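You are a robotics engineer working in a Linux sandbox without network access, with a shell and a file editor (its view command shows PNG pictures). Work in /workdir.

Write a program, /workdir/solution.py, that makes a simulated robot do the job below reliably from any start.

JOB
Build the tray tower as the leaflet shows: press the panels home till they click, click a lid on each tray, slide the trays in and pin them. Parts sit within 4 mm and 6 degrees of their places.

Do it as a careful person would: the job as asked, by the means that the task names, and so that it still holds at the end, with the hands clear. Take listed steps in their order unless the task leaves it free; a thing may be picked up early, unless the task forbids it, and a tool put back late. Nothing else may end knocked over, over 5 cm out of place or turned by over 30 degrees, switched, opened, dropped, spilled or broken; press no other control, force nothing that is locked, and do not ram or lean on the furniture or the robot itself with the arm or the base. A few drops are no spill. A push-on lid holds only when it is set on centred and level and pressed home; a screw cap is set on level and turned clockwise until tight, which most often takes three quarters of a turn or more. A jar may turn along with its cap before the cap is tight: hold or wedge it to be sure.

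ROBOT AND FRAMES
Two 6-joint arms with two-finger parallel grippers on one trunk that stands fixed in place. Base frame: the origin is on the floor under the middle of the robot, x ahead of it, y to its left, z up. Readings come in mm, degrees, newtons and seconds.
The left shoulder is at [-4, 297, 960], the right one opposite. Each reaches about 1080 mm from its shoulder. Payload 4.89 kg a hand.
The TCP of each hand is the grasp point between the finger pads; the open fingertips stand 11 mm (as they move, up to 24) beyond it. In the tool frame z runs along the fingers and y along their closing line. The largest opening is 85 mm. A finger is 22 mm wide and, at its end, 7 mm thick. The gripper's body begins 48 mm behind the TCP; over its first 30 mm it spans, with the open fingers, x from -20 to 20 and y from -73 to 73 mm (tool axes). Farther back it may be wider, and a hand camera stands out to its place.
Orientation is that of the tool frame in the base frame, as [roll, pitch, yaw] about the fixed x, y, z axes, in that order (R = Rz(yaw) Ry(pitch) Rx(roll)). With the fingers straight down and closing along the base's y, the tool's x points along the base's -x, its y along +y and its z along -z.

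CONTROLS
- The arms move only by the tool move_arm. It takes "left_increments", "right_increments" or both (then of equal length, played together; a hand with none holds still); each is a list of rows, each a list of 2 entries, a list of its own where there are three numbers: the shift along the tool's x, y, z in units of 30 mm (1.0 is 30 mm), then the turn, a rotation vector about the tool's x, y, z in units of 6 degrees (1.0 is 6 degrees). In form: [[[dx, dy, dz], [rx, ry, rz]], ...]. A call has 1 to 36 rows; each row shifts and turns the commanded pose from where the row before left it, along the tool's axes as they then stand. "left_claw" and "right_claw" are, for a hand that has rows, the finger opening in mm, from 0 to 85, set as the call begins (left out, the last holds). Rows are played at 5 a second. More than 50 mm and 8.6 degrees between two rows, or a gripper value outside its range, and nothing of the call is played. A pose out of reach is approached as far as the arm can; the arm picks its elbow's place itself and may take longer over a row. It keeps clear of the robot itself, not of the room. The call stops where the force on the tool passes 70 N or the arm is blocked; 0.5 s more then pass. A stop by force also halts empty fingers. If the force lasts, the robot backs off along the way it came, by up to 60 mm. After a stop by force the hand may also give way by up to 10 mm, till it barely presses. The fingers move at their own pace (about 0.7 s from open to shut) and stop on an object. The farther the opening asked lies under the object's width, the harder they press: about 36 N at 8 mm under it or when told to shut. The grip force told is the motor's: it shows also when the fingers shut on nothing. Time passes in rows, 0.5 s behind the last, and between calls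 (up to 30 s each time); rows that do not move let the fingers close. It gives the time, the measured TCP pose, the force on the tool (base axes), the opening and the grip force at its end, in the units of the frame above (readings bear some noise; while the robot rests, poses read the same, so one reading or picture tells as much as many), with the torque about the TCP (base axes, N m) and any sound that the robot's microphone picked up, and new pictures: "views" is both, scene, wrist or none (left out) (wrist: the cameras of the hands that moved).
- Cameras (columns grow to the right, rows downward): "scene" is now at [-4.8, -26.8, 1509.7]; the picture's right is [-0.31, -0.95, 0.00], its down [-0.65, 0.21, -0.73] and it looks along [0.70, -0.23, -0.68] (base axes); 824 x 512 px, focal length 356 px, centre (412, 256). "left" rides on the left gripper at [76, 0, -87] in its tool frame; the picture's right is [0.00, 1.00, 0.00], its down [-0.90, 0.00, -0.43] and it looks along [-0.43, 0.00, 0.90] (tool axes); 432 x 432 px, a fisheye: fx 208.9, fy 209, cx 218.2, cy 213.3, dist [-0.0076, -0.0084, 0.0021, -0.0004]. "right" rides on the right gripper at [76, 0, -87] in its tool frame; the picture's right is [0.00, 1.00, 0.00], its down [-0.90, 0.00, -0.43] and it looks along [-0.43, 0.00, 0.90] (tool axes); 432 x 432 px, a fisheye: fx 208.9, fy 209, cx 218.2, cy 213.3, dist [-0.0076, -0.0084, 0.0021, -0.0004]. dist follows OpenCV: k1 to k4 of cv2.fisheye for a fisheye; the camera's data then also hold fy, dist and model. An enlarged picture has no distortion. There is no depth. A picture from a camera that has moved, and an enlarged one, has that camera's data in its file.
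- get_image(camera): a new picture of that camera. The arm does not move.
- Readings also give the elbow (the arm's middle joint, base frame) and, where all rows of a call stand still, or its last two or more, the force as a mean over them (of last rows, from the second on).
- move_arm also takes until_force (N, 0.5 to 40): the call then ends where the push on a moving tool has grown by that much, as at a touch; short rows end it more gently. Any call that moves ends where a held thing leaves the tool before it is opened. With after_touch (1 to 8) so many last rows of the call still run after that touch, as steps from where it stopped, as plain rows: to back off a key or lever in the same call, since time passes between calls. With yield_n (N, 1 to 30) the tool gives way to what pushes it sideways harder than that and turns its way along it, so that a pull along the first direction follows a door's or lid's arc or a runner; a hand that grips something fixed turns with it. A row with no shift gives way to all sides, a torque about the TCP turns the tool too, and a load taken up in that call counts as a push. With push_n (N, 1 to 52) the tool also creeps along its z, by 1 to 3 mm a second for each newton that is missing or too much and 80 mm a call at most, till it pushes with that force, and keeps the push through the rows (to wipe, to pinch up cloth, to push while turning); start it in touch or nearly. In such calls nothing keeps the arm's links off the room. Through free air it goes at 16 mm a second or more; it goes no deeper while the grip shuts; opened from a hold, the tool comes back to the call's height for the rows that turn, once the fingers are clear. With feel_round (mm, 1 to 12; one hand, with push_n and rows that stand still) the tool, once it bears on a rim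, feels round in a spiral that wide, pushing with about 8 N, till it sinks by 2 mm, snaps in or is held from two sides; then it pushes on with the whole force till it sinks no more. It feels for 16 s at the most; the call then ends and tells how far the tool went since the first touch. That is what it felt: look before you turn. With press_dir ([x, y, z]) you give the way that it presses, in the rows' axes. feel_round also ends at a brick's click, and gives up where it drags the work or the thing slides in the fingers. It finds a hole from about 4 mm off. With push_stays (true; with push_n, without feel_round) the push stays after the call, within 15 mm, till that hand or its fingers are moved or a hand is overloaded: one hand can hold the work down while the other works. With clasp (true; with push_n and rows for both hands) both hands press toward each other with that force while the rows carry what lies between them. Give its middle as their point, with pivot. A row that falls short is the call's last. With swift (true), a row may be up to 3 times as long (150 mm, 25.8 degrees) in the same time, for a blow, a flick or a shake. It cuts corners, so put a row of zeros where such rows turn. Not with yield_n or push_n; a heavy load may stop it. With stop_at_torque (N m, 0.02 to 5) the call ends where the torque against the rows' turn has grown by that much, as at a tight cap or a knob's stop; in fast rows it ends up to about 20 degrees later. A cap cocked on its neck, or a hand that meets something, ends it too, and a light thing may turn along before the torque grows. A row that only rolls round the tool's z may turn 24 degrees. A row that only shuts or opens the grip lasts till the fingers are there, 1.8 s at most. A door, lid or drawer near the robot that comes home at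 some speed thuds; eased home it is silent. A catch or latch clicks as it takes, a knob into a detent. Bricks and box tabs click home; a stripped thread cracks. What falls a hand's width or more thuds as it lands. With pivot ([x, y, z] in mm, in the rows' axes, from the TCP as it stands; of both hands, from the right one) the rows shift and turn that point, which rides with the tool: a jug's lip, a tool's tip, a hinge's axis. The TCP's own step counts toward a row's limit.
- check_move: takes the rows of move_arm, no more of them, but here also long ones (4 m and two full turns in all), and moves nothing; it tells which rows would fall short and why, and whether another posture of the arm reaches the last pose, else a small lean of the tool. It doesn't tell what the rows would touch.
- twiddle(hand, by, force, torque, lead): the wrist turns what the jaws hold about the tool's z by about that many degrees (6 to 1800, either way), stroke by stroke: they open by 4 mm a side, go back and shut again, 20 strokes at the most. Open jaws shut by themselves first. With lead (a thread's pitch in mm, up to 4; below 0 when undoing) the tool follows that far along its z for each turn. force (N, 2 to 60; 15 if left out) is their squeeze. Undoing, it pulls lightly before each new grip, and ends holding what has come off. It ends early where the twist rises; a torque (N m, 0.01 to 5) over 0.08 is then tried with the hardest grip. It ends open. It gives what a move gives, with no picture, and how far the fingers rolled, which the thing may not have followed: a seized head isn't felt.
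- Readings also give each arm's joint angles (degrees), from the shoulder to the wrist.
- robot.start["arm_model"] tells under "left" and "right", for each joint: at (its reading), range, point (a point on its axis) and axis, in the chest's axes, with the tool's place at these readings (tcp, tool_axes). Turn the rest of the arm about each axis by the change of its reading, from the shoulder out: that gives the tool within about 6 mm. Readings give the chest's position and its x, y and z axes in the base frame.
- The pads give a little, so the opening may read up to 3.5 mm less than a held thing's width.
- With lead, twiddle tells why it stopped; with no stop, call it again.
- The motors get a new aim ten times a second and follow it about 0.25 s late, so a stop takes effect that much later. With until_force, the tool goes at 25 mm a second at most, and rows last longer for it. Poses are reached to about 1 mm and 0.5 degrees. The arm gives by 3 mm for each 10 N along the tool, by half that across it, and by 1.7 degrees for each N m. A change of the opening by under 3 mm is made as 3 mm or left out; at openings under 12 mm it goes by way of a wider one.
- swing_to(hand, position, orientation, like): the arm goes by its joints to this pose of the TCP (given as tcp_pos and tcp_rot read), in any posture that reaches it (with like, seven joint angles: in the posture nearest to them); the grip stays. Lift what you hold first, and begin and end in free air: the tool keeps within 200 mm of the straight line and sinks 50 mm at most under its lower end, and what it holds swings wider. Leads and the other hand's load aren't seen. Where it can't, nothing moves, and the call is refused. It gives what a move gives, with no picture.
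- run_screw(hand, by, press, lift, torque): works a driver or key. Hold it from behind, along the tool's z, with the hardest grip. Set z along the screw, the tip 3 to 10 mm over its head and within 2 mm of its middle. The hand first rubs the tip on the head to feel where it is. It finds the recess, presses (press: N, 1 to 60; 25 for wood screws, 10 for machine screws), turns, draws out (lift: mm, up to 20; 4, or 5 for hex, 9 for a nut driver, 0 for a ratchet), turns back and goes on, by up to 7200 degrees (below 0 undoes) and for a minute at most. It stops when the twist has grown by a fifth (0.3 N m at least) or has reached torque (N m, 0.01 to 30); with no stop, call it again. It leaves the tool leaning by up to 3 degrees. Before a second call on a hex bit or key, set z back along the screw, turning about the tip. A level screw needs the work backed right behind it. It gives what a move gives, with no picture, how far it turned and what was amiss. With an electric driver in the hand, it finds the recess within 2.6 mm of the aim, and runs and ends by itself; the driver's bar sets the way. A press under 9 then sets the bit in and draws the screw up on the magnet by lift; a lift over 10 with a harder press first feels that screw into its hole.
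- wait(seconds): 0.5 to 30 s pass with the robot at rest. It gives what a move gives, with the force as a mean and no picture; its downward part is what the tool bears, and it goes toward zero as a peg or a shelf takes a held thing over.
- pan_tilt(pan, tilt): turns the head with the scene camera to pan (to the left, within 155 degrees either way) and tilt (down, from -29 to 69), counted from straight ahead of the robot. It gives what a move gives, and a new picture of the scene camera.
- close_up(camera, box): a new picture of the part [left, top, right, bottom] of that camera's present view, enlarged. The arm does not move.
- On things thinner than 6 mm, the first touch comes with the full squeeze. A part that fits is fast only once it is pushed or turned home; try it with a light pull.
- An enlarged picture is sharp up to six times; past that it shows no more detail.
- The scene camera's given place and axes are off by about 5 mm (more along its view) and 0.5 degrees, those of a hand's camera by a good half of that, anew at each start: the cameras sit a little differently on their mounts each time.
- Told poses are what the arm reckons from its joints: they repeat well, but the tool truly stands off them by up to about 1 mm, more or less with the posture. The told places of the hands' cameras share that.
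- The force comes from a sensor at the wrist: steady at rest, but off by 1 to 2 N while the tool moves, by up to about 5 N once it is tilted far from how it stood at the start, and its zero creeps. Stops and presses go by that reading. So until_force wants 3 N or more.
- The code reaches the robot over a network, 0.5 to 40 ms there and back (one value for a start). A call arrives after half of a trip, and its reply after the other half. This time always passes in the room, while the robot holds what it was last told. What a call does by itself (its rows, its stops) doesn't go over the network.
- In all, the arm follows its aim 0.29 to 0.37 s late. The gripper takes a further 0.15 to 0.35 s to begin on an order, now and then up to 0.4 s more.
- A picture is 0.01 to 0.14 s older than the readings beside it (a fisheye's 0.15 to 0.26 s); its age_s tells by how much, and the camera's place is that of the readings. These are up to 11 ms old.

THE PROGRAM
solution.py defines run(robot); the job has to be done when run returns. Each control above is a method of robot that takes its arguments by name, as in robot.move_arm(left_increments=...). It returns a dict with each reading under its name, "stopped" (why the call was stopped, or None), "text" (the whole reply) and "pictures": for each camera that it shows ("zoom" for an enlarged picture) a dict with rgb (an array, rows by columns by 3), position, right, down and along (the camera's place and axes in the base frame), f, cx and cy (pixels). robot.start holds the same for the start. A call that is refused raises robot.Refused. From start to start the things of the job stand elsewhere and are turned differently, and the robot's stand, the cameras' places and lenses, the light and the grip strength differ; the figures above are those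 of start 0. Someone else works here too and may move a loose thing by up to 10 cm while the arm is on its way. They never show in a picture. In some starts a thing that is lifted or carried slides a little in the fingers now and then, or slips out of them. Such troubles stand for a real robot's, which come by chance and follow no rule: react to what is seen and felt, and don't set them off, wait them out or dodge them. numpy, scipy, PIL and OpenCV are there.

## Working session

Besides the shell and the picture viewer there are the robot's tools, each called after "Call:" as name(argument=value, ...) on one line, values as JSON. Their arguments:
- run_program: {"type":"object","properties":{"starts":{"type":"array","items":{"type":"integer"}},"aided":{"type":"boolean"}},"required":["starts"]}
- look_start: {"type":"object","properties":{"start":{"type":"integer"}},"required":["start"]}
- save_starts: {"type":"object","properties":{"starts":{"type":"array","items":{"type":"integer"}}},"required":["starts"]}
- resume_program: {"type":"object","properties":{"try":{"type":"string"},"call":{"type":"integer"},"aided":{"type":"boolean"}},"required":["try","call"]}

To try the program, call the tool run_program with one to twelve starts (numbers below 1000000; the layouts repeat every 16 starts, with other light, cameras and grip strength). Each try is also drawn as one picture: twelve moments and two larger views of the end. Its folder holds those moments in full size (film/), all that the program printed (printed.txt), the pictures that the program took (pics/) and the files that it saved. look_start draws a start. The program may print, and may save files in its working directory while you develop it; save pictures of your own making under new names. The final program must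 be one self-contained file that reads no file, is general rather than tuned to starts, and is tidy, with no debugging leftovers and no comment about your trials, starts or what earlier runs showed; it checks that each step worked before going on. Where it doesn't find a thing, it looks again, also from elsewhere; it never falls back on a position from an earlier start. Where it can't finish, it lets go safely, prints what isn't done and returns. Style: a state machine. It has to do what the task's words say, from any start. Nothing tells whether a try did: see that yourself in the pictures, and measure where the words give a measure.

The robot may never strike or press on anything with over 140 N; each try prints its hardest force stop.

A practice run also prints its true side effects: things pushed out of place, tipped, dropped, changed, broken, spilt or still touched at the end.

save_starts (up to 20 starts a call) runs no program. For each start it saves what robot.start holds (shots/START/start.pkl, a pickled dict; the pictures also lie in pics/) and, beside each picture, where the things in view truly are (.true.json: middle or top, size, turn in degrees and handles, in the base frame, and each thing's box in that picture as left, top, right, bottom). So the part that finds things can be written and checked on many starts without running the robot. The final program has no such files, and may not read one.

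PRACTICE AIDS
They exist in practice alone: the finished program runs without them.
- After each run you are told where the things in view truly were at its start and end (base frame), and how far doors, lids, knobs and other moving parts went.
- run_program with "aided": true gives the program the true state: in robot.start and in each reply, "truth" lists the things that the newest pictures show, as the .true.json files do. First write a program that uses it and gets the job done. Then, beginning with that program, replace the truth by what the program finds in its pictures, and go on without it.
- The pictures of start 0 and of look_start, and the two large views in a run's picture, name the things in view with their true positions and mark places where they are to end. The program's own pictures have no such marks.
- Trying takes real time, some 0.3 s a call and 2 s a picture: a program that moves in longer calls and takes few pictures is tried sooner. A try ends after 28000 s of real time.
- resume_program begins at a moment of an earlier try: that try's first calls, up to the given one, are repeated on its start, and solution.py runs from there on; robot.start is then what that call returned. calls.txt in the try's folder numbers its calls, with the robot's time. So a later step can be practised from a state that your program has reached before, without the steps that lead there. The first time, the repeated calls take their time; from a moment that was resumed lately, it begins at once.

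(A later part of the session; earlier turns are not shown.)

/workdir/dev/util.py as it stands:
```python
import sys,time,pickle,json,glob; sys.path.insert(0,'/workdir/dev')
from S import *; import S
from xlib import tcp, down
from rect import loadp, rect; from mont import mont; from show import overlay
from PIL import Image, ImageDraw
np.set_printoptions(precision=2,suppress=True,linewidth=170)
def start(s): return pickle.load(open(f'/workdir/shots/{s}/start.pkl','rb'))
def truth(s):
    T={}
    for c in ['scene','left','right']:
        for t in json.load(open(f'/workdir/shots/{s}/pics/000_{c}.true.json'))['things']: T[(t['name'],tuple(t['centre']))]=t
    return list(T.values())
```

```bash
cd /workdir; cat src/i_builder.py; cat dev/dbg.py dev/v.py
```

```text
# ---------------------------------------------------------------- the state machine

STEPS = PANELS + ("top",) + TRAYS + ("pin",)
HARDEST_PRESS = 56.0
MOST_TRIES = 24   # moves and setbacks for one step of the leaflet
MOST_MISSES = 3   # failed tries at a seat, before the thing is put down and taken anew
PROBES = ((0, 0), (1.3, 0), (-1.3, 0), (0, 1.1), (0, -1.1), (2.6, 0), (-2.6, 0), (0, 2.2), (0, -2.2), (4, 0), (-4, 0))


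def make_parts():
    """All things, in the order in which they are best looked for."""
    parts = {name: Thing(name) for name in ("rack", "block") + TRAYS + ("leaflet", "base", "top") + PANELS + ("pin",)}
    parts.update({f"lid {number}": Thing(f"lid {number}", "lid") for number in range(1, len(TRAYS) + 1)})
    for name, offset in IN_HOLDER.items():
        parts[name].put(offset, parts["block" if name == "pin" else "rack"])
    return parts


class Builder:
    """Each state is a method that does one step, checks it and returns the next state, or raises a Setback."""

    def __init__(self, robot):
        self.link = Link(robot)
        self.parts = make_parts()
        self.room = Room(list(self.parts.values()))
        self.hands = [Hand(name, self.link, self.room) for name in HANDS]
        for hand, other in zip(self.hands, reversed(self.hands)):
            hand.other = other
        self.eyes = Eyes(self.link, self.room, self.parts, self.hands)
        self.planner = Planner(self.room, self.parts, self.hands)
        self.hand = None       # the one at work; the other rests
        self.move = None
        self.retreat = None    # where the hand backs off to if the present step fails
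        self.focus = None      # where the present step takes place
        self.misses = 0        # failed tries at the seat with the present hold
        self.tries = Counter()

    def run(self):
        state = State.SURVEY
        while state is not State.DONE:
            try:
                debug("--", state.name, self.link.reading["clock"])
                state = getattr(self, state.name.lower())()
            except Setback as setback:
                print(f"{state.name.lower()}: {setback}")
                state = self.after_setback(state)
        undone = [name for name in STEPS if not self.parts[name].fitted]
        print("Not done: " + ", ".join(undone) if undone else "The tray tower is built and pinned.")

    def step(self):
        """The part that the leaflet asks for next."""
        return next((name for name in STEPS if not self.parts[name].fitted), None)

    def after_setback(self, state):
        task = "finish" if state is State.FINISH else "survey" if state is State.SURVEY else self.step()
        self.tries[task] += 1
        if task == "finish":
            return State.FINISH if self.tries[task] < 3 else State.DONE
        if task == "survey":
            return State.SURVEY if self.tries[task] < 5 else State.DONE
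        return State.RECOVER if self.tries[task] < MOST_TRIES else State.FINISH

    # ---- helpers

    def lost(self):
        return [thing.name for thing in self.room.missing() if thing.kind != "leaflet"]

    def choose_rest(self, hand):
        """Parks the hand where it hides the least of the table from the head."""
        table, area = self.room.table.place, self.eyes.work_area()
        side = np.sign(hand.foot[1])
        view = copy.copy(self.eyes.scene_lens)

        def hiding(tool):
            view.boxes, view.balls = [], hand.balls(tool)
            return view.hidden(area).mean() - 0.0002 * side * apply(inv(table), tool[:3, 3])[1]

        rests = [flat(*hand.foot[:2], height, heading(table) + side * swing) @ shift(x=out) @ pointing(0)
                 for swing in range(-40, 70, 8) for out, height in ((380, 1180), (320, 1130))]
        for tool in sorted(rests, key=hiding):
            if self.room.margin(hand, [tool], OPEN) > 12:
                with suppress(NoWay):
                    hand.travel(tool)
                    return tool
        return hand.aim

    def park(self, hand):
        if difference(hand.aim, hand.rest)[0] > 10:
            hand.travel(hand.rest)

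    def take_up(self, hand):
        """Makes this the hand at work."""
        self.park(hand.other)
        self.hand = self.planner.favourite = hand
        if not hand.calibrated:
            self.eyes.calibrate(hand)

    def tool_at(self, off=(0, 0, 0)):
        """The tool pose that puts the held thing this far from its seat."""
        return self.move.seat.place(off) @ inv(self.move.thing.offset)

    def gone_in(self):
        """How far the held thing is from its seat, along the seat's axes."""
        seat = self.move.seat
        return (self.move.thing.place[:3, 3] - seat.place()[:3, 3]) @ seat.frame[:3, :3]

    def holding(self):
        grasp, gap = self.move.grasp, self.hand.gap
        return 8 < gap < grasp.opening - 3 if grasp.askew else max(1.2, grasp.width - 5) < gap < grasp.width + 3

    def check_hold(self):
        if not self.holding():
            raise Setback(f"the {self.move.thing.name} is not held as it should be")

    def confirm(self, thing, picture, refine=True):
        """Makes sure that the place of a thing is known exactly."""
        if self.eyes.locate(thing, picture, refine=refine) in (Sight.GONE, Sight.DOUBTFUL):
            self.focus = thing.place[:3, 3]
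            thing.go_missing()
            raise Setback(f"the {thing.name} is not where it was")
        if thing.doubt > 2 * EXACT:
            raise Setback(f"the {thing.name} does not show well")

    def look_at_seat(self, refine):
        """Measures the held thing and what it is to go on, in one picture."""
        thing, seat, hand, _ = self.move
        self.check_hold()
        host = seat.parent and seat.parent.root
        picture = hand.picture(np.vstack([apply(each.place, each.wire()) for each in (thing, host) if each]))
        if self.eyes.see_load(hand, picture) in (Sight.GONE, Sight.DOUBTFUL) and seat.action is not State.LAY:
            raise self.miss("does not sit in the fingers as it should")
        if host and seat.action is not State.SLIDE:
            self.confirm(host, picture, refine)

    def miss(self, what):
        self.misses += 1
        return Setback(f"the {self.move.thing.name} {what}")

    def probes(self):
        """Shifts round the seat, first along the way in which the fingers hold the thing least surely."""
        ways = unit(self.hand.aim[:3, :2].T * (1, 1, 0)) @ self.move.seat.frame[:3, :3]
        return np.array(PROBES) @ ways

    def lower(self, depth, step):
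        """Lowers the held thing to this height over its seat. Tells whether something bore it before."""
        unloaded = self.hand.force
        while self.gone_in()[2] > depth:
            self.hand.slide_by((0, 0, -np.clip(self.gone_in()[2] + 0.5, step, 4.5)), 1.5)
            debug("down", self.gone_in(), self.hand.force - unloaded)
            self.check_hold()
            if (self.hand.force - unloaded)[2] > 2.5:
                return self.gone_in()[2] > depth
        return False

    def enter(self):
        """Brings the held thing past the rim of its seat, or else to where it has sunk the deepest."""
        thing, seat, hand, _ = self.move
        over, heights = seat.lead_in[-1][2] - 2, []
        for probe in self.probes():
            hand.settle(self.tool_at(probe + (0, 0, over)), thing.offset[:3, 3])
            if not self.lower(max(over - 8, over / 2), 2):
                return
            heights.append((self.gone_in()[2] + 0.2 * np.linalg.norm(probe), tuple(probe)))
            hand.slide_by((0, 0, over - self.gone_in()[2] + 1), 3)
        hand.settle(self.tool_at(np.add(min(heights)[1], (0, 0, over))), thing.offset[:3, 3])

    def set_down(self):
        """Lowers the held thing until something bears it. Tells whether that is its seat."""
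        return self.lower(-18, 1.5) and self.gone_in()[2] < 6

    # ---- states

    def survey(self):
        """Finds the table, takes the arms out of the head's view and looks for all things."""
        tries = self.tries["survey"]
        pan, tilt = self.link.robot.start["head pan, tilt"]
        first = self.link.robot.start if not tries else self.link.call("pan_tilt", pan=pan + (12, -12, 25, -25)[tries - 1], tilt=tilt)
        self.eyes.find_table(first["pictures"]["scene"])
        rests = [self.choose_rest(hand) for hand in self.hands]
        self.eyes.find_table(self.link.picture("scene", None, None))
        self.eyes.scan_scene()
        for hand, rest in zip(self.hands, rests):
            hand.rests_at(rest)
        middle = apply(self.room.table.place, (200, 330, 0))
        self.hand = self.planner.favourite = min(self.hands, key=lambda hand: np.linalg.norm(hand.foot - middle))
        return State.SEARCH

    def search(self):
        """Looks for what is missing from ever new places, then measures what only the head has seen."""
        hand = self.hand
        if self.focus is not None:
            self.eyes.look_over(hand, self.focus)
        if self.lost():
            if not hand.load:
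                self.park(hand)
            self.eyes.scan_scene()
        for spot in itertools.product((170, 380), (400, 180, 650), [0]):
            if self.lost():
                self.eyes.look_over(hand, apply(self.room.table.place, spot))
        if self.parts["base"].known:
            self.take_up(hand)
        for thing in self.room.standing():
            if thing.known and thing.doubt > HAND_DOUBT and not hand.load:
                self.eyes.look_over(hand, thing.place[:3, 3])
        if self.lost():
            raise Setback("cannot find: " + ", ".join(self.lost()))
        return State.PLAN

    def plan(self):
        """Chooses the next move; with a thing in hand, whether to go on with it or to put it away."""
        if self.hand.load:
            thing, seat, hand, grasp = self.move
            if self.misses >= MOST_MISSES or self.planner.seat_margin(hand, thing, grasp._replace(tool=inv(thing.offset)), seat) < -3:
                self.planner.note_failure(self.move)
                self.move = self.move._replace(seat=self.planner.put_away(self.move) or seat)
                self.misses = 0
            return State.CARRY
        self.tries[self.step()] += 1
        if self.step() is None or self.tries[self.step()] > MOST_TRIES:
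            return State.FINISH
        move = self.planner.next_move(self.step())
        if move is None:
            raise Setback(f"no hand gets at the {self.step()} part")
        debug("move", move.thing.name, move.seat.parent and move.seat.parent.name, move.hand.name, move.grasp[1:],
              self.planner.pick_margin(move.hand, move.thing, move.grasp), self.planner.seat_margin(move.hand, move.thing, move.grasp, move.seat))
        self.take_up(move.hand)
        self.move, self.misses = move, 0
        return State.PICK

    def pick(self):
        """Looks at the thing from just over it, takes it and lifts it."""
        thing, _, hand, grasp = self.move
        root = thing.root
        self.focus = thing.place[:3, 3]
        self.planner.note_failure(self.move)
        if in_tower(thing):
            self.confirm(root, self.eyes.tower_picture(hand))
        hand.travel(shift(*approach(thing)) @ thing.place @ grasp.tool, grasp.opening)
        if not in_tower(thing):
            self.confirm(root, hand.picture(apply(root.place, root.wire())))
        if self.planner.pick_margin(hand, thing, grasp) < -2:
            return State.PLAN
        tool, way_out = thing.place @ grasp.tool, lift(thing)
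        self.retreat = shift(*approach(thing)) @ tool
        hand.play(line(hand.aim, self.retreat, 10) + line(self.retreat, shift(*0.64 * approach(thing)) @ tool, 10), still=0)
        if hand.play(line(hand.aim, tool, 5), until_force=8):
            raise Setback(f"the fingers meet something on their way down to the {thing.name}")
        hand.settle(tool, (0, 0, 0))
        hand.play([], gap=0, free=False)
        debug("grip", hand.gap, hand.force)
        self.check_hold()
        x, _, z, _, tilt, _ = to_twist(inv(tool) @ hand.place)
        thing.put(inv(grasp.tool @ from_twist(np.array([x, 0, z, 0, tilt, 0]))), hand)
        hand.load, self.retreat = thing, None
        if hand.slide_by(way_out, 8):
            raise Setback(f"the {thing.name} does not come up")
        debug("lift", hand.gap, hand.force)
        self.check_hold()
        self.planner.forget_failure(self.move)
        return State.CARRY

    def carry(self):
        """Brings the thing up to its seat, looking at both on the way."""
        thing, seat, hand, _ = self.move
        self.focus = seat.place()[:3, 3]
        if seat.action is State.SLIDE:
            self.confirm(seat.parent, self.eyes.tower_picture(hand))
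        hand.travel(self.tool_at(seat.lead_in[0]))
        self.look_at_seat(refine=True)
        for off in seat.lead_in[1:]:
            self.retreat = self.tool_at(seat.lead_in[0])
            if hand.play(line(hand.aim, self.retreat, 10) + line(self.retreat, self.tool_at(off), 8)):
                raise Setback(f"the {thing.name} does not get to its seat")
            self.look_at_seat(refine=False)
        return seat.action

    def press(self):
        """Sets the thing into its seat and presses, step by step, until it clicks."""
        thing, _, hand, _ = self.move
        clicks, unloaded, touch = self.link.clicks, hand.force, None
        self.enter()
        while self.link.clicks == clicks:
            height, push = self.gone_in()[2], np.linalg.norm(hand.force - unloaded)
            debug("press", self.gone_in(), hand.force - unloaded, hand.gap)
            if touch is None and push > 10:
                touch = height
            if touch is not None and height < touch - 4:
                thing.put(inv(hand.place) @ shift(z=touch - 1 - height) @ thing.place, hand)
                raise self.miss("slides in the fingers as it is pressed")
            if push > (HARDEST_PRESS if height < 8 else 25) or height < -18:
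                raise self.miss("does not click home")
            hand.slide_by((0, 0, -np.clip(height - 2, 3, 5)), 1.5)
            self.check_hold()
        debug("home", self.gone_in(), hand.force - unloaded)
        return State.RELEASE

    def slide(self):
        """Slides the tray along its rails until it meets the back."""
        thing, seat, hand, _ = self.move
        base = seat.parent
        hand.settle(self.tool_at(seat.lead_in[-1]), apply(thing.offset, (0, 44, 0)))
        self.retreat = self.tool_at((0, TRAY_ENTRY - 12, 3))
        for off in ((0, TRAY_ENTRY + 36, 2.5), (0, 2.5, 1.5)):
            stopped = hand.slide_by(base.place[:3, :3] @ (off - self.gone_in()), 5, until_force=7)
            debug("slide", self.gone_in(), hand.force @ base.place[:3, :3], stopped)
            self.check_hold()
            if (stopped and self.gone_in()[1] < -2) or (off[1] < 0 and self.eyes.tower_gives_way(hand)):
                raise self.miss("tray catches in the tower")
        if not self.set_down():
            raise self.miss("tray does not come to lie on its rails")
        return State.RELEASE

    def thread(self):
        """Lowers the pin through the handles, feeling round where it catches."""
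        thing, seat, hand, _ = self.move
        hand.settle(self.tool_at((0, 0, 130)), thing.offset[:3, 3])
        self.retreat = self.tool_at(seat.lead_in[0])
        for probe in self.probes():
            if probe.any():
                hand.play(line(hand.aim, self.tool_at(probe + (0, 0, self.gone_in()[2] + 4)), 2), free=False)
            stopped = hand.slide_by((0, 0, -self.gone_in()[2] - 3), 4, until_force=6)
            debug("thread", self.gone_in(), hand.force, stopped)
            self.check_hold()
            if self.gone_in()[2] < 3:
                return State.RELEASE
        raise self.miss("does not go through the handles")

    def lay(self):
        """Lowers the thing until the table or its holder bears it."""
        thing, seat, hand, _ = self.move
        self.retreat = self.tool_at(seat.lead_in[0])
        if seat.parent:
            self.enter()
        else:
            hand.settle(self.tool_at((0, 0, 20)), thing.offset[:3, 3])
        if not self.set_down():
            self.misses = MOST_MISSES
            raise Setback(f"the {thing.name} does not come to rest where it is put down")
        return State.RELEASE

    def release(self):
        """Eases off, opens and draws the hand clear."""
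        thing, seat, hand, _ = self.move
        hand.play(line(hand.aim, hand.place, 5), free=False)
        hand.play([], gap=hand.gap + 10, free=False)
        thing.put(seat.offset if seat.parent else levelled(thing.place), seat.parent)
        hand.load, self.retreat = None, None
        hand.play(line(hand.aim, shift(*(seat.frame[:3, :3] @ seat.way_out)) @ hand.aim, 10))
        return State.CHECK

    def check(self):
        """Looks whether the thing has stayed where it was let go."""
        thing, seat, hand, _ = self.move
        root = thing.root
        if seat.action is State.SLIDE:
            picture = self.eyes.tower_picture(hand)
            self.confirm(root, picture)
            self.eyes.see_tray(thing, picture)
            if thing.offset[1, 3] < seat.offset[1, 3] - 2:
                raise Setback(f"the {thing.name} tray stands out of the tower")
            thing.fitted = True
        else:
            thing.fitted = seat.parent is self.parts["base"]
            self.confirm(root, hand.picture(apply(root.place, root.wire())))
        return State.PLAN

    def recover(self):
        """Backs the hand off and takes stock of what it holds."""
        hand, retreat = self.hand, self.retreat
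        self.retreat = None
        if hand.load and not self.holding():
            self.focus = hand.load.place[:3, 3]
            hand.load.go_missing()
            hand.load = None
        if self.move and not hand.load:
            hand.play([], gap=max(self.move.grasp.opening, hand.gap + 8), free=False)
        if retreat is not None:
            hand.play(line(hand.aim, retreat, 8))
        if hand.load and 0 < self.misses < MOST_MISSES and not self.room.missing():
            return State.PLAN
        hand.rise(200)
        return State.SEARCH

    def finish(self):
        """Puts down what the hand may still hold, and takes the hands clear."""
        hand = self.hand
        if self.retreat is not None:
            self.recover()
        if hand.load:
            seat = self.planner.put_away(self.move)
            if seat is None:
                raise Setback(f"there is no place to put the {hand.load.name} down")
            self.move = self.move._replace(seat=seat)
            self.carry()
            self.lay()
            self.release()
        self.park(hand)
        return State.DONE


def run(robot):
    Builder(robot).run()


import pickle, time as _t
np.set_printoptions(precision=2, suppress=True, linewidth=220)
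_n = [0]
import builtins as _b
def _log(*a):
    with open('log.txt', 'a') as f: _b.print(*a, file=f)
def print(*a, **k):
    _log(*a)
    _n.append(0)
    if len(_n) < 8 or 'Not done' in str(a[0]) or 'is built' in str(a[0]): _b.print(*a)
_truth=[None]
_NAMES={'back':'tower back','purple':'purple tower side','teal':'teal tower side','top':'tower top','pin':'locking pin','base':'tower base','lid':'tray lid',**{c:c+' drill tray' for c in TRAYS}}
def _miss(name, place):
    k=name.split()[0]; w=SHAPES[k].wire; c=apply(place,(w.min(0)+w.max(0))/2)
    ts=[t for t in (_truth[0] or []) if t['name']==_NAMES[k]]
    if not ts: return None,None
    t=min(ts,key=lambda t:np.linalg.norm(t['centre']-c)); return t['centre']-c,t
def debug(*a, fit=None, held=None):
    if held is not None and _truth[0]:
        d0,t=_miss(a[1],held[0]@held[1]); d1,_=_miss(a[1],fit.place)
        if t: a+=('TRUE-prior',(d0@held[0][:3,:3]).round(1),'-fit',(d1@held[0][:3,:3]).round(1),'tilt',t['tilt'],round(float(slant(fit.place)),1))
    tag = ''
    if fit is not None:
        pic = fit.picture
        if not hasattr(pic, 'tag'):
            _n[0] += 1; pic.tag = _n[0]; pic.fits = []
        pic.fits.append(dict(name=a[:2], place=fit.place, members=[(next(k for k, v in SHAPES.items() if v is s), o) for s, o in fit.members],
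                             blockers=[(b.frame, b.half) for b in fit.blockers], play=fit.play, mount=fit.mount, prior=getattr(fit, 'prior', None), held=held, truth=_truth[0]))
        d = {k: v for k, v in pic.__dict__.items() if k != 'boxes'}
        d['rgb'] = pic.rgb.astype('uint8'); d['boxes'] = [(b.frame, b.half) for b in pic.boxes]
        pickle.dump(d, open(f'f{pic.tag:03d}.pkl', 'wb')); tag = f'#{pic.tag}.{len(pic.fits)-1}'
    _log('  ', *[f'{x:.2f}' if isinstance(x, (float, np.floating)) else x for x in a], tag)
_fi = Fit.__init__
def _init(self, members, place, *a, **k):
    self.prior = place; _fi(self, members, place, *a, **k)
Fit.__init__ = _init
_call = Link.call
def _c(self, control, **k):
    r = _call(self, control, **k)
    if r.get('truth'): _truth[0]=r['truth']['things'] if isinstance(r['truth'],dict) else r['truth']
    ex = [l for l in r['text'].split('\n') if l.startswith('heard')]
    if ex or (r.get('stopped') and 'until_force' not in k): _log('     *', control, r.get('stopped'), ex)
    return r
Link.call = _c
"""v.py RUN n n n : overlays of the fits saved by dbg.py"""
from util import *
def mkbox(f,h): return Box(*[(-x,x) for x in h],f)
def loadf(run,n):
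    d=pickle.load(open(glob.glob(f'/workdir/runs/{run}*/f{n:03d}.pkl')[0],'rb')); p=Picture.__new__(Picture); p.__dict__.update(d)
    p.rgb=p.rgb.astype('float32'); p.boxes=[mkbox(*b) for b in d['boxes']]; return p
def asfit(p,k):
    g=p.fits[k]; f=Fit.__new__(Fit); f.members=[(SHAPES[n],o) for n,o in g['members']]; f.place=g['place']; f.picture=p; f.grain=max(1,p.scale(f.place[:3,3])/2.5)
    f.blockers=[mkbox(*b) for b in g['blockers']]; f.mount=g['mount']; f.play=g['play']; f.prior=g['prior']; return f
def refit(p,k,play=None,prior=None,**o):
    f=asfit(p,k); P=f.prior if prior is None else prior
    return Fit(f.members,P,p,f.play if play is None else play,f.blockers,frame=P@f.mount,**o)
def draw(fits,zoom=1.5,gamma=.7,label=''):
    pic=fits[0].picture; im=(255*(pic.rgb/255)**gamma).astype('uint8'); im=cv2.resize(im,None,fx=zoom,fy=zoom,interpolation=cv2.INTER_CUBIC)
    for f in fits:
        for t in f.traces(round(2*f.grain)):
            o,c=t.offsets(); o=o/f.grain
            for p,a,b,ol in zip(t.pixels,o,c,t.silhouette):
                col=((0,255,0) if ol else (0,200,255)) if abs(a)<1.2 and b>.5 else (255,0,0); q=(p+.5)*zoom-.5
                cv2.circle(im,(int(q[0]*16),int(q[1]*16)),18,col,-1,cv2.LINE_AA,4)
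    cv2.putText(im,label,(4,16),0,.55,(255,255,0),1); return Image.fromarray(im)
import os; RE=os.environ.get("RE")
if __name__=="__main__":
    ims=[]; run=sys.argv[1]
    for a in sys.argv[2:]:
        if '_' in a: run=a; continue
        p=loadf(run,int(a)); ims.append(draw([(refit if RE else asfit)(p,k) for k in range(len(p.fits))],1.25,label=run+' '+a))
    mont(ims,'/workdir/m0.png',3 if len(ims)!=4 else 2)
```

```bash
cd /workdir; cat dev/bench.py; echo ------; cat dev/b2.py; echo ------; cat dev/b3.py; echo -----; cat dev/util.py dev/sub.py
```

```text
from v import *
import re
NAMES={'back':'tower back','purple':'purple tower side','teal':'teal tower side','top':'tower top','pin':'locking pin','base':'tower base','lid':'tray lid',**{c:c+' drill tray' for c in TRAYS}}
def cases(runs):
    """first hold after each pick: picture, members, tool, pick offset, truth, blockers"""
    out=[]
    for run in runs:
        first=None; k=0
        for l in open(f'/workdir/runs/{run}/log.txt'):
            if l.startswith('   move '): mv=l.strip(); first=None; k=0
            if l.startswith('   down') or l.startswith('   slide'): k=9
            if l.startswith('   load ') and 'TRUE' in l and k<2:
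                n=int(re.search(r'#(\d+)',l)[1]); p=loadf(run,n); g=p.fits[0]; k+=1
                tool,off=g['held']; first=off if first is None else first
                name=g['name'][1]; kind=name.split()[0]; w=SHAPES[kind].wire; mid=(w.min(0)+w.max(0))/2
                t=min((t for t in g['truth'] if t['name']==NAMES[kind]),key=lambda t:np.linalg.norm(t['centre']-apply(tool@off,mid)))
                bl=[]
                if len(p.fits)>1: h=asfit(p,1); bl=[b.placed(h.place@o,1) for s,o in h.members for b in s.boxes]
                if 'True)' in mv or (run=='017_start45' and kind=='top'): continue
                out.append(dict(run=run[-2:],n=n,p=p,kind=kind,mv=mv,members=[(SHAPES[a],o) for a,o in g['members']],tool=tool,off=first,mid=mid,t=t,bl=bl))
    return out
RUNS=[r.split('/')[-1] for r in sorted(glob.glob('/workdir/runs/017*'))]
def err(c,place): return (c['t']['centre']-apply(place,c['mid']))@c['tool'][:3,:3]
if __name__=='__main__':
    C=cases(RUNS); print(len(C))
    from collections import defaultdict
    st=defaultdict(list)
    for c in C:
        if c['kind'] in PANELS and np.abs(err(c,c['tool']@c['off'])).max()<2.2:
            f=Fit(c['members'],c['tool']@c['off'],c['p'],(1,.7,1,.4,.5,.4),c['bl'],frame=c['tool'])
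            sh=c['members'][0][0]; t=f.traces(6)[0]; o,cl=t.offsets()
            px=c['p'].project(apply(f.place,sh.points)); idx=np.argmin(cdist(t.pixels,px),axis=1); P=sh.points[idx]
            near=np.sign((inv(f.place)[:3,:3]@c['p'].eye+inv(f.place)[:3,3])[1])
            cross=np.abs(sh.tangents[idx][:,0])>.9
            sc=np.linalg.norm(t.slopes[:,[0,2]],axis=1)
            for key in {(round(y*near),round(z)) for _,y,z in P[cross]}:
                m=cross&(np.round(P[:,1]*near)==key[0])&(np.round(P[:,2])==key[1])
                k=(c['kind']=='back',)+key; st[k].append((np.median(o[m]/sc[m]),np.mean(cl[m]),np.mean((np.abs(o[m])<1.2*f.grain)&(cl[m]>.5)),m.sum(),sc[m].mean()))
    for k in sorted(st):
        a=np.array(st[k]); print(k,len(a),'off mm med %.2f mad %.2f clear %.2f good %.2f n %.0f px/mm %.1f'%(np.median(a[:,0]),np.median(np.abs(a[:,0]-np.median(a[:,0]))),a[:,1].mean(),a[:,2].mean(),a[:,3].mean(),a[:,4].mean()))
------
from bench import *
from multiprocessing import Pool
C=cases(RUNS)
def slid(c,drop,pivot):
    """move in the tool frame"""
    down=c['tool'][:3,:3].T@(0,0,-1.)
    return shift(*(drop*down*(1,0,1)))@shift(z=10)@turn('y',pivot)@shift(z=-10)
def job(i):
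    c=C[i]; rng=np.random.default_rng(i); out=[]
    lever=(c['tool'][:3,:3].T@np.cross(apply(c['tool']@c['off'],c['mid'])-c['tool'][:3,3],(0,0,-1)))[1]
    k=c['kind']; handle=k in TRAYS and ' 26, 40' in c['mv']
    sims=[(0,0),(rng.uniform(0,1.5),np.sign(lever)*rng.uniform(3,8)) if handle else (rng.uniform(3,9),rng.uniform(-2.5,2.5)) if k in PANELS+('pin',) else (rng.uniform(1.5,4),rng.uniform(-2,2))]
    for sim in sims:
        off=inv(slid(c,*sim))@c['off']; r=[]
        for (d,pv),play in [((0,0),(1.5,.7,1.5,.4,1,.4))]+[((d,pv),(2,.7,3,.4,2.5,.4)) for d in (0,5,10,-5,-10) for pv in (0,4,8,-4,-8)]:
            f=Fit(c['members'],c['tool']@slid(c,d,pv)@off,c['p'],play,c['bl'],frame=c['tool'])
            tw=to_twist(shift(z=-10)@inv(c['tool'])@f.place@inv(off)@shift(z=10))
            r.append(dict(start=(d,pv),tw=tw,place=f.place,q=f.quality,a=f.agreement,t=f.telling,n=f.count,s=f.silhouette,e=err(c,f.place),spread=f.spread))
        out.append(dict(i=i,run=c['run'],n=c['n'],kind='handle' if handle else 'tray' if k in TRAYS else 'side' if k in('purple','teal') else k,sim=sim,lever=lever,down=c['tool'][:3,:3].T@(0,0,-1.),e0=err(c,c['tool']@off),r=r,mv=c['mv']))
    return out
if __name__=='__main__':
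    with Pool(2) as P: R=sum(P.map(job,range(len(C))),[])
    pickle.dump(R,open('b2.pkl','wb'))
------
import pickle,numpy as np,sys
from collections import defaultdict
np.set_printoptions(precision=2,suppress=True,linewidth=200)
R=pickle.load(open('b2.pkl','rb'))
def choose(c,a,ws,wt,base,gate):
    r=c['r']; f=r[0]
    def sc(x): return a*x['t']+(1-a)*x['a']
    if sc(f)>gate: return f
    def cost(x):
        tw=x['tw'][:3]; d=tw@c['down']; side=np.linalg.norm(tw-d*c['down'])
        wrong=abs(c['lever'])>20 and x['tw'][4]*c['lever']<0
        return ws*(abs(d)*(1 if d>0 else 1.5)+2.5*side)+wt*abs(x['tw'][4])*(3 if wrong else 1)
    return max(r,key=lambda x:sc(x)-cost(x)-(base if x is not f else 0))
def report(*p,show=False):
    S=defaultdict(list)
    for c in R:
        x=choose(c,*p); e=np.linalg.norm(x['e'][[0,2]]); S[c['kind'],c['sim']!=(0,0)].append(e)
        if show and e>3.2: print(c['run'],c['n'],c['kind'],np.round(c['sim'],1),c['mv'][5:40],'e0',c['e0'].round(1),'e',x['e'].round(1),x['tw'][[0,2,4]].round(1),'t %.2f a %.2f | firm t %.2f a %.2f'%(x['t'],x['a'],c['r'][0]['t'],c['r'][0]['a']))
    print(p,' '.join('%s%s %d/%d'%(k[0],'*' if k[1] else '',np.sum(np.array(v)>3.2),len(v)) for k,v in sorted(S.items())), 'mean %.2f'%np.mean(sum(S.values(),[])))
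if __name__=='__main__':
    report(1,0,0,0,-1)
    for a in (1,.6,0):
      for ws,wt in ((.005,.01),(.012,.02)):
        for base,gate in ((.02,.95),(.08,.85)): report(a,ws,wt,base,gate)
    report(1,.005,.01,.02,.95,show=True)
-----
import sys,time,pickle,json,glob; sys.path.insert(0,'/workdir/dev')
from S import *; import S
from xlib import tcp, down
from rect import loadp, rect; from mont import mont; from show import overlay
from PIL import Image, ImageDraw
np.set_printoptions(precision=2,suppress=True,linewidth=170)
def start(s): return pickle.load(open(f'/workdir/shots/{s}/start.pkl','rb'))
def truth(s):
    T={}
    for c in ['scene','left','right']:
        for t in json.load(open(f'/workdir/shots/{s}/pics/000_{c}.true.json'))['things']: T[(t['name'],tuple(t['centre']))]=t
    return list(T.values())
def sub(f,a,b):
    f='/workdir/src/'+f; s=open(f).read(); assert s.count(a)==1,(f,a,s.count(a)); open(f,'w').write(s.replace(a,b))
def between(f,a,b,new):
    f='/workdir/src/'+f; s=open(f).read(); i=s.index(a); j=s.index(b,i); open(f,'w').write(s[:i]+new+s[j:])
```

```bash
cd /workdir; ls runs | tail -30; grep -n -v '^  ' runs/017_start47/log.txt | head -40; grep -n -v '^  ' runs/017_start51/log.txt | head -40
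```

```text
012_start27
012_start28
012_start29
012_start30
012_start31
013_start34
014_start32
014_start34
015_start32
015_start34
016_start32
016_start33
016_start35
016_start36
016_start37
016_start38
016_start39
016_start40
017_start36
017_start41
017_start42
017_start43
017_start44
017_start45
017_start46
017_start47
017_start48
017_start49
017_start50
017_start51
58:pick: the back does not come up
153:search: cannot find: top, back
240:search: cannot find: back
336:search: cannot find: back
415:search: cannot find: back
490:search: cannot find: back
556:pick: the back is not where it was
643:search: cannot find: back
719:search: cannot find: back
793:search: cannot find: back
862:search: cannot find: back
938:search: cannot find: back
1019:search: cannot find: back
1101:search: cannot find: back
1170:search: cannot find: back
1246:search: cannot find: back
1325:search: cannot find: back
1407:search: cannot find: back
1490:search: cannot find: back
1565:search: cannot find: back
1635:search: cannot find: back
1717:search: cannot find: back
1719:Not done: back, purple, teal, top, green, yellow, red, blue, pin
54:carry: the right hand was stopped on its way: stopped in row 7 (right hand): the held thing left the tool; the commanded pose is now the measured one
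150:search: cannot find: back
234:search: cannot find: back
324:search: cannot find: back
407:search: cannot find: back
491:search: cannot find: back
581:search: cannot find: back
662:search: cannot find: back
745:search: cannot find: back
822:search: cannot find: back
899:search: cannot find: back
982:search: cannot find: yellow, back
1060:search: cannot find: back
1148:search: cannot find: back
1229:search: cannot find: back
1313:search: cannot find: back
1404:search: cannot find: back
1489:search: cannot find: back
1578:search: cannot find: back
1657:search: cannot find: back
1740:search: cannot find: back
1824:search: cannot find: back
1906:search: cannot find: back
1908:Not done: back, purple, teal, top, green, yellow, red, blue, pin
```

```bash
cd /workdir/dev; python3 b3.py 2>&1 | head -70
```

```text
(1, 0, 0, 0, -1) back 3/20 back* 17/20 base 0/3 base* 0/3 handle 1/74 handle* 51/74 lid 0/75 lid* 0/75 pin 0/9 pin* 8/9 side 2/42 side* 31/42 top 0/18 top* 0/18 tray 0/14 tray* 0/14 mean 2.25
(1, 0.005, 0.01, 0.02, 0.95) back 2/20 back* 4/20 base 0/3 base* 0/3 handle 0/74 handle* 6/74 lid 3/75 lid* 0/75 pin 0/9 pin* 0/9 side 0/42 side* 1/42 top 0/18 top* 0/18 tray 0/14 tray* 0/14 mean 1.17
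(1, 0.005, 0.01, 0.08, 0.85) back 2/20 back* 4/20 base 0/3 base* 0/3 handle 0/74 handle* 7/74 lid 1/75 lid* 0/75 pin 0/9 pin* 0/9 side 0/42 side* 1/42 top 0/18 top* 0/18 tray 0/14 tray* 0/14 mean 1.15
(1, 0.012, 0.02, 0.02, 0.95) back 2/20 back* 4/20 base 0/3 base* 0/3 handle 0/74 handle* 4/74 lid 0/75 lid* 0/75 pin 0/9 pin* 0/9 side 0/42 side* 0/42 top 0/18 top* 0/18 tray 0/14 tray* 0/14 mean 1.06
(1, 0.012, 0.02, 0.08, 0.85) back 2/20 back* 4/20 base 0/3 base* 0/3 handle 0/74 handle* 5/74 lid 0/75 lid* 0/75 pin 0/9 pin* 0/9 side 0/42 side* 0/42 top 0/18 top* 0/18 tray 0/14 tray* 0/14 mean 1.09
(0.6, 0.005, 0.01, 0.02, 0.95) back 2/20 back* 4/20 base 0/3 base* 0/3 handle 0/74 handle* 4/74 lid 0/75 lid* 0/75 pin 0/9 pin* 0/9 side 0/42 side* 1/42 top 0/18 top* 0/18 tray 0/14 tray* 0/14 mean 1.06
(0.6, 0.005, 0.01, 0.08, 0.85) back 2/20 back* 4/20 base 0/3 base* 0/3 handle 0/74 handle* 4/74 lid 0/75 lid* 0/75 pin 0/9 pin* 0/9 side 0/42 side* 1/42 top 0/18 top* 0/18 tray 0/14 tray* 0/14 mean 1.06
(0.6, 0.012, 0.02, 0.02, 0.95) back 2/20 back* 3/20 base 0/3 base* 0/3 handle 0/74 handle* 3/74 lid 0/75 lid* 0/75 pin 0/9 pin* 0/9 side 0/42 side* 0/42 top 0/18 top* 0/18 tray 0/14 tray* 0/14 mean 1.00
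(0.6, 0.012, 0.02, 0.08, 0.85) back 2/20 back* 4/20 base 0/3 base* 0/3 handle 0/74 handle* 5/74 lid 0/75 lid* 0/75 pin 0/9 pin* 0/9 side 0/42 side* 0/42 top 0/18 top* 0/18 tray 0/14 tray* 0/14 mean 1.05
(0, 0.005, 0.01, 0.02, 0.95) back 3/20 back* 4/20 base 0/3 base* 0/3 handle 0/74 handle* 3/74 lid 0/75 lid* 0/75 pin 0/9 pin* 1/9 side 2/42 side* 1/42 top 0/18 top* 0/18 tray 0/14 tray* 0/14 mean 1.05
(0, 0.005, 0.01, 0.08, 0.85) back 3/20 back* 8/20 base 0/3 base* 0/3 handle 0/74 handle* 3/74 lid 0/75 lid* 0/75 pin 0/9 pin* 4/9 side 1/42 side* 4/42 top 0/18 top* 0/18 tray 0/14 tray* 0/14 mean 1.15
(0, 0.012, 0.02, 0.02, 0.95) back 3/20 back* 8/20 base 0/3 base* 0/3 handle 0/74 handle* 2/74 lid 0/75 lid* 0/75 pin 0/9 pin* 4/9 side 1/42 side* 2/42 top 0/18 top* 0/18 tray 0/14 tray* 0/14 mean 1.12
(0, 0.012, 0.02, 0.08, 0.85) back 3/20 back* 11/20 base 0/3 base* 0/3 handle 0/74 handle* 2/74 lid 0/75 lid* 0/75 pin 0/9 pin* 6/9 side 2/42 side* 7/42 top 0/18 top* 0/18 tray 0/14 tray* 0/14 mean 1.26
43 10 back [0 0] back base right (0, 6, 24, 0.0, Fal e0 [-0.5  0.6 -2. ] e [ 0.7  0.7 -3.5] [-1.5  1.5  0.3] t 0.53 a 0.65 | firm t 0.53 a 0.65
43 10 back [ 3.3 -0.1] back base right (0, 6, 24, 0.0, Fal e0 [-0.6  0.6  1.3] e [ 0.8  0.7 -3.6] [-1.6  4.9  0.2] t 0.53 a 0.65 | firm t 0.34 a 0.61
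43 11 back [0 0] back base right (0, 6, 24, 0.0, Fal e0 [ 0.   0.2 -2.2] e [ 1.3  0.5 -3.8] [-1.7  1.6  0.4] t 0.49 a 0.85 | firm t 0.45 a 0.79
43 11 back [ 6.7 -1.6] back base right (0, 6, 24, 0.0, Fal e0 [-1.5  0.2  4.5] e [ 1.4  0.4 -4.2] [-1.7  8.7 -1.2] t 0.49 a 0.85 | firm t 0.24 a 0.76
43 37 lid [0 0] lid 2 yellow right (0, 12, 29, 0.0, e0 [ 0.4  0.2 -2.4] e [  3.2   0.2 -12.2] [-0.5 10.  -9.3] t 0.97 a 0.56 | firm t 0.70 a 0.85
46 31 handle [0.4 7.3] green base right (35, 26, 40, 4.5,  e0 [ 3.9 -0.8  6.1] e [-3.5 -0.7 -5.8] [ 7.5 11.9 -0.2] t 0.82 a 0.65 | firm t 0.60 a 0.54
46 32 handle [1.5 6.9] green base right (35, 26, 40, 4.5,  e0 [4.4 0.2 6.4] e [-3.5  0.3 -5.9] [ 8.2 12.8 -0.6] t 0.86 a 0.80 | firm t 0.59 a 0.51
46 64 handle [1.2 7.8] blue base right (10, 26, 40, 2.0, F e0 [1.7 0.2 8.5] e [-0.3  0.3  3.5] [ 0.7 -0.   5.7] t 1.00 a 1.00 | firm t 0.50 a 0.53
48 24 side [ 5.9 -0.9] purple base right (-20, 6, 24, 7.0, e0 [-2.4 -0.5  4.5] e [11.7 -0.4 10.8] [ -1.1  -0.1 -14.3] t 0.96 a 0.95 | firm t 0.53 a 0.75
48 48 handle [0.1 6.6] green base right (35, 26, 40, 4.5,  e0 [4.8 0.4 4.4] e [-3.7  0.6 -4.2] [ 8.8  8.8 -0.4] t 0.93 a 0.88 | firm t 0.39 a 0.41
49 9 back [ 7.7 -0.8] back base left (0, 6, 24, 0.0, Fals e0 [-1.1 -0.7  7.5] e [ 1.3 -0.7  8.5] [-1.2 -1.  -1.2] t 0.32 a 0.74 | firm t 0.25 a 0.76
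49 25 lid [0 0] lid 2 green left (0, 12, 29, 0.0, F e0 [ 0.8  0.  -1.1] e [ 2.9 -1.4 -8.4] [-0.3  7.3 -7.2] t 0.82 a 0.54 | firm t 0.68 a 0.81
49 26 lid [0 0] lid 2 green left (0, 12, 29, 0.0, F e0 [ 0.6  0.1 -1. ] e [ 1.4 -0.6 -4.7] [ 0.1  3.7 -3.4] t 0.75 a 0.64 | firm t 0.68 a 0.84
49 30 handle [1.  6.5] green base left (25, 26, 40, 3.5, F e0 [4.4 0.  6.1] e [ 3.8  0.3 -2. ] [-1.7  4.7  4.7] t 0.78 a 0.65 | firm t 0.48 a 0.43
49 63 handle [1.  6.5] blue base left (10, 26, 40, 2.0, Fa e0 [ 1.8 -0.3 10.1] e [2.7 0.1 6.7] [-1.1  2.7  0.8] t 0.46 a 0.53 | firm t 0.34 a 0.43
50 9 back [8.3 2.1] back base right (10, 6, 24, 1.0, Fa e0 [ 2.7 -0.1  7.3] e [ 4.2 -0.1 21.7] [ -0.3 -14.6  -1.3] t 0.71 a 0.84 | firm t 0.16 a 0.72
(1, 0.005, 0.01, 0.02, 0.95) back 2/20 back* 4/20 base 0/3 base* 0/3 handle 0/74 handle* 6/74 lid 3/75 lid* 0/75 pin 0/9 pin* 0/9 side 0/42 side* 1/42 top 0/18 top* 0/18 tray 0/14 tray* 0/14 mean 1.17
```

```bash
cd /workdir; sed -n 40,160p runs/017_start47/log.txt | cut -c1-200; ls runs/017_start47 | grep -v pkl; cat runs/017_start47/printed.txt | tail -40 | cut -c1-250
```

```text
   locate green [ 4.08  5.43  0.03 -0.01] 1.00 1.00 131 [0.31 0.32 0.38] #8.0
   locate yellow [-2.76  5.07  1.01  1.56] 0.97 0.97 130 [0.36 0.26 0.35] #8.1
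   locate red [-5.46 -3.76 -0.48 -0.24] 1.00 0.94 119 [0.54 0.42 0.35] #8.2
   locate blue [ 5.01 -7.   -0.06  0.33] 0.85 0.85 40 [1.92 0.61 2.28] #8.3
   locate leaflet [ 6.22  0.06  1.42 -0.03] 1.00 1.00 35 [1.4  0.6  0.38] #8.4
   locate base [0.7  3.86 1.87 0.  ] 0.54 0.81 188 [0.51 0.37 0.25] #8.5
   locate top [-8.95  0.76 -0.44  0.25] 0.90 0.79 10 [4.02 2.32 4.32] #8.6
   locate lid 1 [ 7.78  2.65  0.33 -0.01] 1.00 1.00 96 [0.67 0.36 0.62] #8.7
   locate lid 2 [ 0.39 -5.01 -0.09 -0.25] 1.00 1.00 96 [0.69 0.51 0.67] #8.8
   locate lid 3 [-1.97  3.84  0.44 -0.22] 1.00 1.00 96 [0.5  0.46 0.57] #8.9
   locate lid 4 [-2.33 -8.45  0.22 -0.3 ] 1.00 1.00 96 [0.31 0.62 0.54] #8.10
   locate table [ 3.48 -2.23 -1.37 -0.  ] 0.72 0.72 112 [1.05 1.29 0.17] #8.11
   -- PLAN 53.60 
   move back base left (0, 6, 24, 0.0, False) 30.00 30.00 
   -- PICK 53.60 
   locate rack [-1.96  1.22  0.56  0.03] 0.98 0.90 252 [0.07 0.07 0.03] #9.0
   grip 5.90 [ 0.4 -0.1  0.4] 
     * move_arm stopped in row 7 (left hand): the held thing left the tool; the commanded pose is now the measured one []
pick: the back does not come up
   -- RECOVER 72.90 
   -- SEARCH 75.80 
   locate rack [ 0.43 -0.16 -0.19 -0.05] 0.86 0.82 333 [0.18 0.13 0.05] #10.0
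   locate block [-1.44 -1.55 -0.47 -0.26] 0.90 0.94 88 [0.42 0.86 0.95] #10.1
   locate green [ 0.   -0.   -0.03  0.  ] 0.00 0.00 0 [inf inf inf] #10.2
   locate yellow [ 0.   -0.   -0.46  0.  ] 0.00 0.00 0 [inf inf inf] #10.3
   locate red [-0.    0.    0.48  0.  ] 0.00 0.00 0 [inf inf inf] #10.4
   locate leaflet [0.41 1.22 0.06 0.11] 1.00 1.00 83 [0.75 0.53 0.16] #10.5
   locate base [-1.09 -3.71 -1.05  0.02] 0.92 0.97 132 [0.34 0.18 0.2 ] #10.6
   locate top [-1.58 -1.65  0.46 -0.24] 1.00 0.85 128 [0.65 0.73 0.61] #10.7
   locate lid 2 [1.77 5.59 0.35 0.08] 1.00 1.00 11 [2.88 1.89 4.85] #10.8
   locate lid 3 [-0.   -0.   -0.15 -0.  ] 0.00 0.00 0 [inf inf inf] #10.9
   locate lid 4 [-0.    0.   -0.22  0.  ] 0.00 0.00 0 [inf inf inf] #10.10
   locate table [-4.25  1.85  0.77  0.05] 1.00 1.00 85 [1.79 1.17 0.1 ] #10.11
   find back None 
   find back None 
   locate rack [1.49 2.2  0.02 0.25] 0.78 0.83 181 [0.28 0.46 0.11] #11.0
   locate block [-2.64  1.14 -0.63 -0.19] 0.75 0.94 16 [0.85 0.8  1.24] #11.1
   locate green [ 1.83 -1.44 -0.26 -0.79] 0.83 0.86 96 [1.21 0.38 0.59] #11.2
   locate yellow [ 1.41 -3.1  -1.77 -0.62] 0.98 0.99 128 [0.37 0.49 0.32] #11.3
   locate red [-1.5   1.13 -0.01  0.53] 0.74 0.73 118 [1.56 0.58 0.72] #11.4
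   locate blue [ 0.09 -1.04 -0.29 -1.29] 1.00 0.97 91 [1.34 1.49 0.99] #11.5
   locate leaflet [ 2.98  0.07  1.25 -0.61] 1.00 1.00 32 [1.33 2.18 0.49] #11.6
   locate base [ 1.05  1.35  0.41 -0.12] 0.79 0.90 188 [0.13 0.32 0.19] #11.7
   locate top [-1.83  1.72  0.93 -0.43] 1.00 0.85 128 [0.3  0.21 0.34] #11.8
   locate lid 1 [ 0.   -0.   -0.33  0.  ] 0.00 0.00 0 [inf inf inf] #11.9
   locate lid 2 [-0.32  2.66  0.89  0.14] 1.00 1.00 96 [0.21 0.28 0.48] #11.10
   locate lid 3 [ 1.92 -1.51 -0.39  0.02] 1.00 1.00 75 [0.48 0.66 0.71] #11.11
   locate lid 4 [-1.65  1.96 -0.24  0.2 ] 1.00 1.00 47 [0.72 1.45 1.  ] #11.12
   locate table [-2.91  1.52 -0.28 -0.13] 0.58 0.58 109 [1.48 1.57 0.19] #11.13
   find back None 
   locate green [ 0.86  0.33 -0.43 -0.52] 0.99 0.99 125 [0.29 0.3  0.36] #12.0
   locate yellow [-1.84  3.22  1.56  1.15] 0.85 0.88 119 [0.45 0.36 0.41] #12.1
   locate red [ 0.01 -0.54  0.95 -0.22] 1.00 1.00 130 [0.33 0.26 0.32] #12.2
   locate blue [2.48 0.88 0.3  0.77] 1.00 1.00 53 [1.51 0.77 1.11] #12.3
   locate leaflet [ 0.16 -1.71 -0.38  1.72] 1.00 1.00 11 [2.07 0.9  0.87] #12.4
   locate base [ 0.92  1.75 -0.95 -0.16] 0.20 0.55 80 [1.25 0.57 0.63] #12.5
   locate top [-0.23  1.38 -0.45 -0.2 ] 0.70 0.74 128 [1.37 0.65 0.71] #12.6
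   locate lid 1 [ 0.84  0.06 -0.46  0.08] 1.00 1.00 96 [0.55 0.42 0.58] #12.7
   locate lid 2 [ 0.23 -2.3  -1.33 -0.23] 1.00 1.00 96 [0.81 0.73 0.74] #12.8
   locate lid 3 [ 0.9   0.31 -0.38  0.24] 1.00 1.00 43 [1.11 0.57 1.51] #12.9
   locate lid 4 [-0.91 -0.21 -0.37 -0.47] 1.00 1.00 57 [0.67 0.71 0.86] #12.10
   locate table [ 0.32 -3.93  0.13  0.1 ] 0.77 0.77 192 [0.67 0.67 0.07] #12.11
   find base None 
   find back None 
   locate rack [-0.22 -2.7   0.13 -0.13] 0.91 0.87 222 [0.14 0.22 0.13] #13.0
   locate block [-0.71 -0.05 -0.52 -0.3 ] 0.92 0.87 60 [0.21 0.27 0.66] #13.1
   locate yellow [ 0.81 -4.39 -0.78 -1.49] 0.69 0.73 123 [1.14 1.5  0.62] #13.2
   locate leaflet [-0.    0.   -0.13  0.  ] 0.00 0.00 0 [inf inf inf] #13.3
   locate top [ 0.53 -2.09  0.03  0.13] 1.00 0.85 128 [0.39 0.26 0.39] #13.4
   locate lid 2 [ 0.35  1.96 -0.95 -0.  ] 1.00 1.00 96 [0.76 0.67 0.65] #13.5
   locate lid 3 [ 3.3  -3.07 -0.79  0.1 ] 1.00 1.00 94 [1.37 0.93 1.05] #13.6
   locate table [-1.34  3.53  2.15  0.09] 0.79 0.79 183 [1.02 0.72 0.09] #13.7
   find base (array([696.7 , 564.82]), np.float64(137.6289210443188)) 
   find back None 
   locate rack [-1.53  3.17 -0.12 -0.25] 0.90 0.92 90 [0.39 0.22 0.15] #14.0
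   locate block [-0.   0.  -0.4  0. ] 0.00 0.00 0 [inf inf inf] #14.1
   locate green [-0.16 -1.82  0.05 -0.24] 0.69 0.72 125 [1.09 0.95 0.56] #14.2
   locate yellow [-1.47 -2.58 -0.91 -0.45] 0.88 0.89 126 [0.34 1.11 0.39] #14.3
   locate blue [-0.01  0.95  0.2   1.6 ] 0.97 0.97 68 [0.44 1.33 0.56] #14.4
   locate leaflet [ 0.08 -1.    2.63 -0.19] 0.89 0.89 83 [0.46 0.86 0.13] #14.5
   locate base [1.77 2.04 1.16 0.03] 1.00 0.68 188 [0.14 0.19 0.19] #14.6
   locate top [-1.62  1.66 -1.49 -0.04] 0.15 0.58 34 [1.1  1.04 1.12] #14.7
   locate lid 1 [-1.96 -1.93 -0.2  -0.17] 1.00 1.00 96 [1.19 1.02 0.87] #14.8
   locate lid 2 [ 1.76 -0.32 -0.93 -0.17] 1.00 1.00 96 [0.53 0.67 0.61] #14.9
   locate lid 3 [ 0.52 -2.3  -0.06 -0.13] 1.00 1.00 96 [0.46 0.33 0.52] #14.10
   locate lid 4 [-0.53  2.51 -0.12 -0.05] 1.00 1.00 96 [0.78 0.35 0.64] #14.11
   locate table [-1.9   0.95  0.35  1.03] 0.92 0.92 109 [1.4  1.61 0.25] #14.12
   find top None 
   find back None 
   locate green [-0.92 -1.06  0.52  0.24] 0.95 0.95 128 [0.46 0.66 0.3 ] #15.0
   locate yellow [-3.54  0.   -0.22 -0.39] 1.00 1.00 11 [ 1.61 10.    3.21] #15.1
   locate red [-0.03  0.71 -0.49  0.25] 0.92 0.94 116 [0.77 0.85 0.4 ] #15.2
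   locate blue [ 1.07  0.54 -0.53 -0.56] 1.00 1.00 125 [0.6  0.67 0.46] #15.3
   locate leaflet [ 3.48 -1.34  0.78 -0.15] 0.88 0.90 66 [0.9  0.39 0.23] #15.4
   locate base [ 0.79 -1.86 -1.18 -0.29] 0.89 0.83 83 [0.65 0.56 0.35] #15.5
   locate lid 1 [-1.29 -0.9  -0.05 -0.04] 1.00 1.00 96 [0.68 0.51 0.58] #15.6
   locate lid 2 [-0.   -0.   -0.55 -0.  ] 0.00 0.00 0 [inf inf inf] #15.7
   locate lid 3 [-0.42  1.11  0.62  0.21] 1.00 1.00 96 [0.23 0.26 0.43] #15.8
   locate lid 4 [ 0.11  1.61  0.75 -0.04] 1.00 1.00 96 [0.23 0.31 0.44] #15.9
   locate table [-0.04  1.91 -1.05  0.39] 0.94 0.94 77 [1.73 1.18 0.15] #15.10
   find top None 
   find back None 
   locate rack [ 0.24 -2.61  0.68  0.21] 0.84 0.86 284 [0.12 0.14 0.07] #16.0
   locate block [-1.52 -2.31 -0.41 -0.25] 0.89 0.89 9 [0.99 1.36 3.24] #16.1
   locate yellow [-0.   -0.   -0.25 -0.  ] 0.00 0.00 0 [inf inf inf] #16.2
   locate leaflet [-1.77 -0.92  3.07 -0.13] 1.00 1.00 103 [0.44 0.53 0.17] #16.3
   locate base [-0.29  1.79 -0.83  0.12] 0.95 0.69 188 [0.23 0.19 0.18] #16.4
   locate lid 2 [-0.   -0.   -0.55 -0.  ] 0.00 0.00 0 [inf inf inf] #16.5
   locate lid 3 [ 1.35 -2.08 -0.68  0.17] 0.95 0.95 43 [1.33 0.69 1.33] #16.6
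   locate lid 4 [ 0.    0.   -0.97 -0.  ] 0.00 0.00 0 [inf inf inf] #16.7
   locate table [-0.03  4.5   1.86 -0.01] 0.98 0.98 52 [2.01 1.37 0.14] #16.8
   find top None 
   find back None 
search: cannot find: top, back
   -- RECOVER 115.10 
   -- SEARCH 117.20 
   locate rack [ 0.1  -0.71 -1.16  0.03] 0.99 0.87 292 [0.2  0.12 0.06] #17.0
   locate block [-0.63 -1.4  -0.47 -0.18] 0.97 0.98 93 [1.11 0.52 1.09] #17.1
   locate leaflet [ 0.73 -1.02 -2.54 -0.07] 0.75 0.84 40 [0.8  0.64 0.3 ] #17.2
   locate base [ -1.16 -10.    -0.07  -2.38] 1.00 0.98 18 [ 2.09 10.    2.41] #17.3
   locate lid 2 [ 3.36 -0.   -0.53 -0.45] 1.00 1.00 31 [ 0.94 10.    1.25] #17.4
calls.txt
film
film.png
log.txt
pics
printed.txt
solution.py
pick: the back does not come up
search: cannot find: top, back
search: cannot find: back
search: cannot find: back
search: cannot find: back
search: cannot find: back
Not done: back, purple, teal, top, green, yellow, red, blue, pin
```

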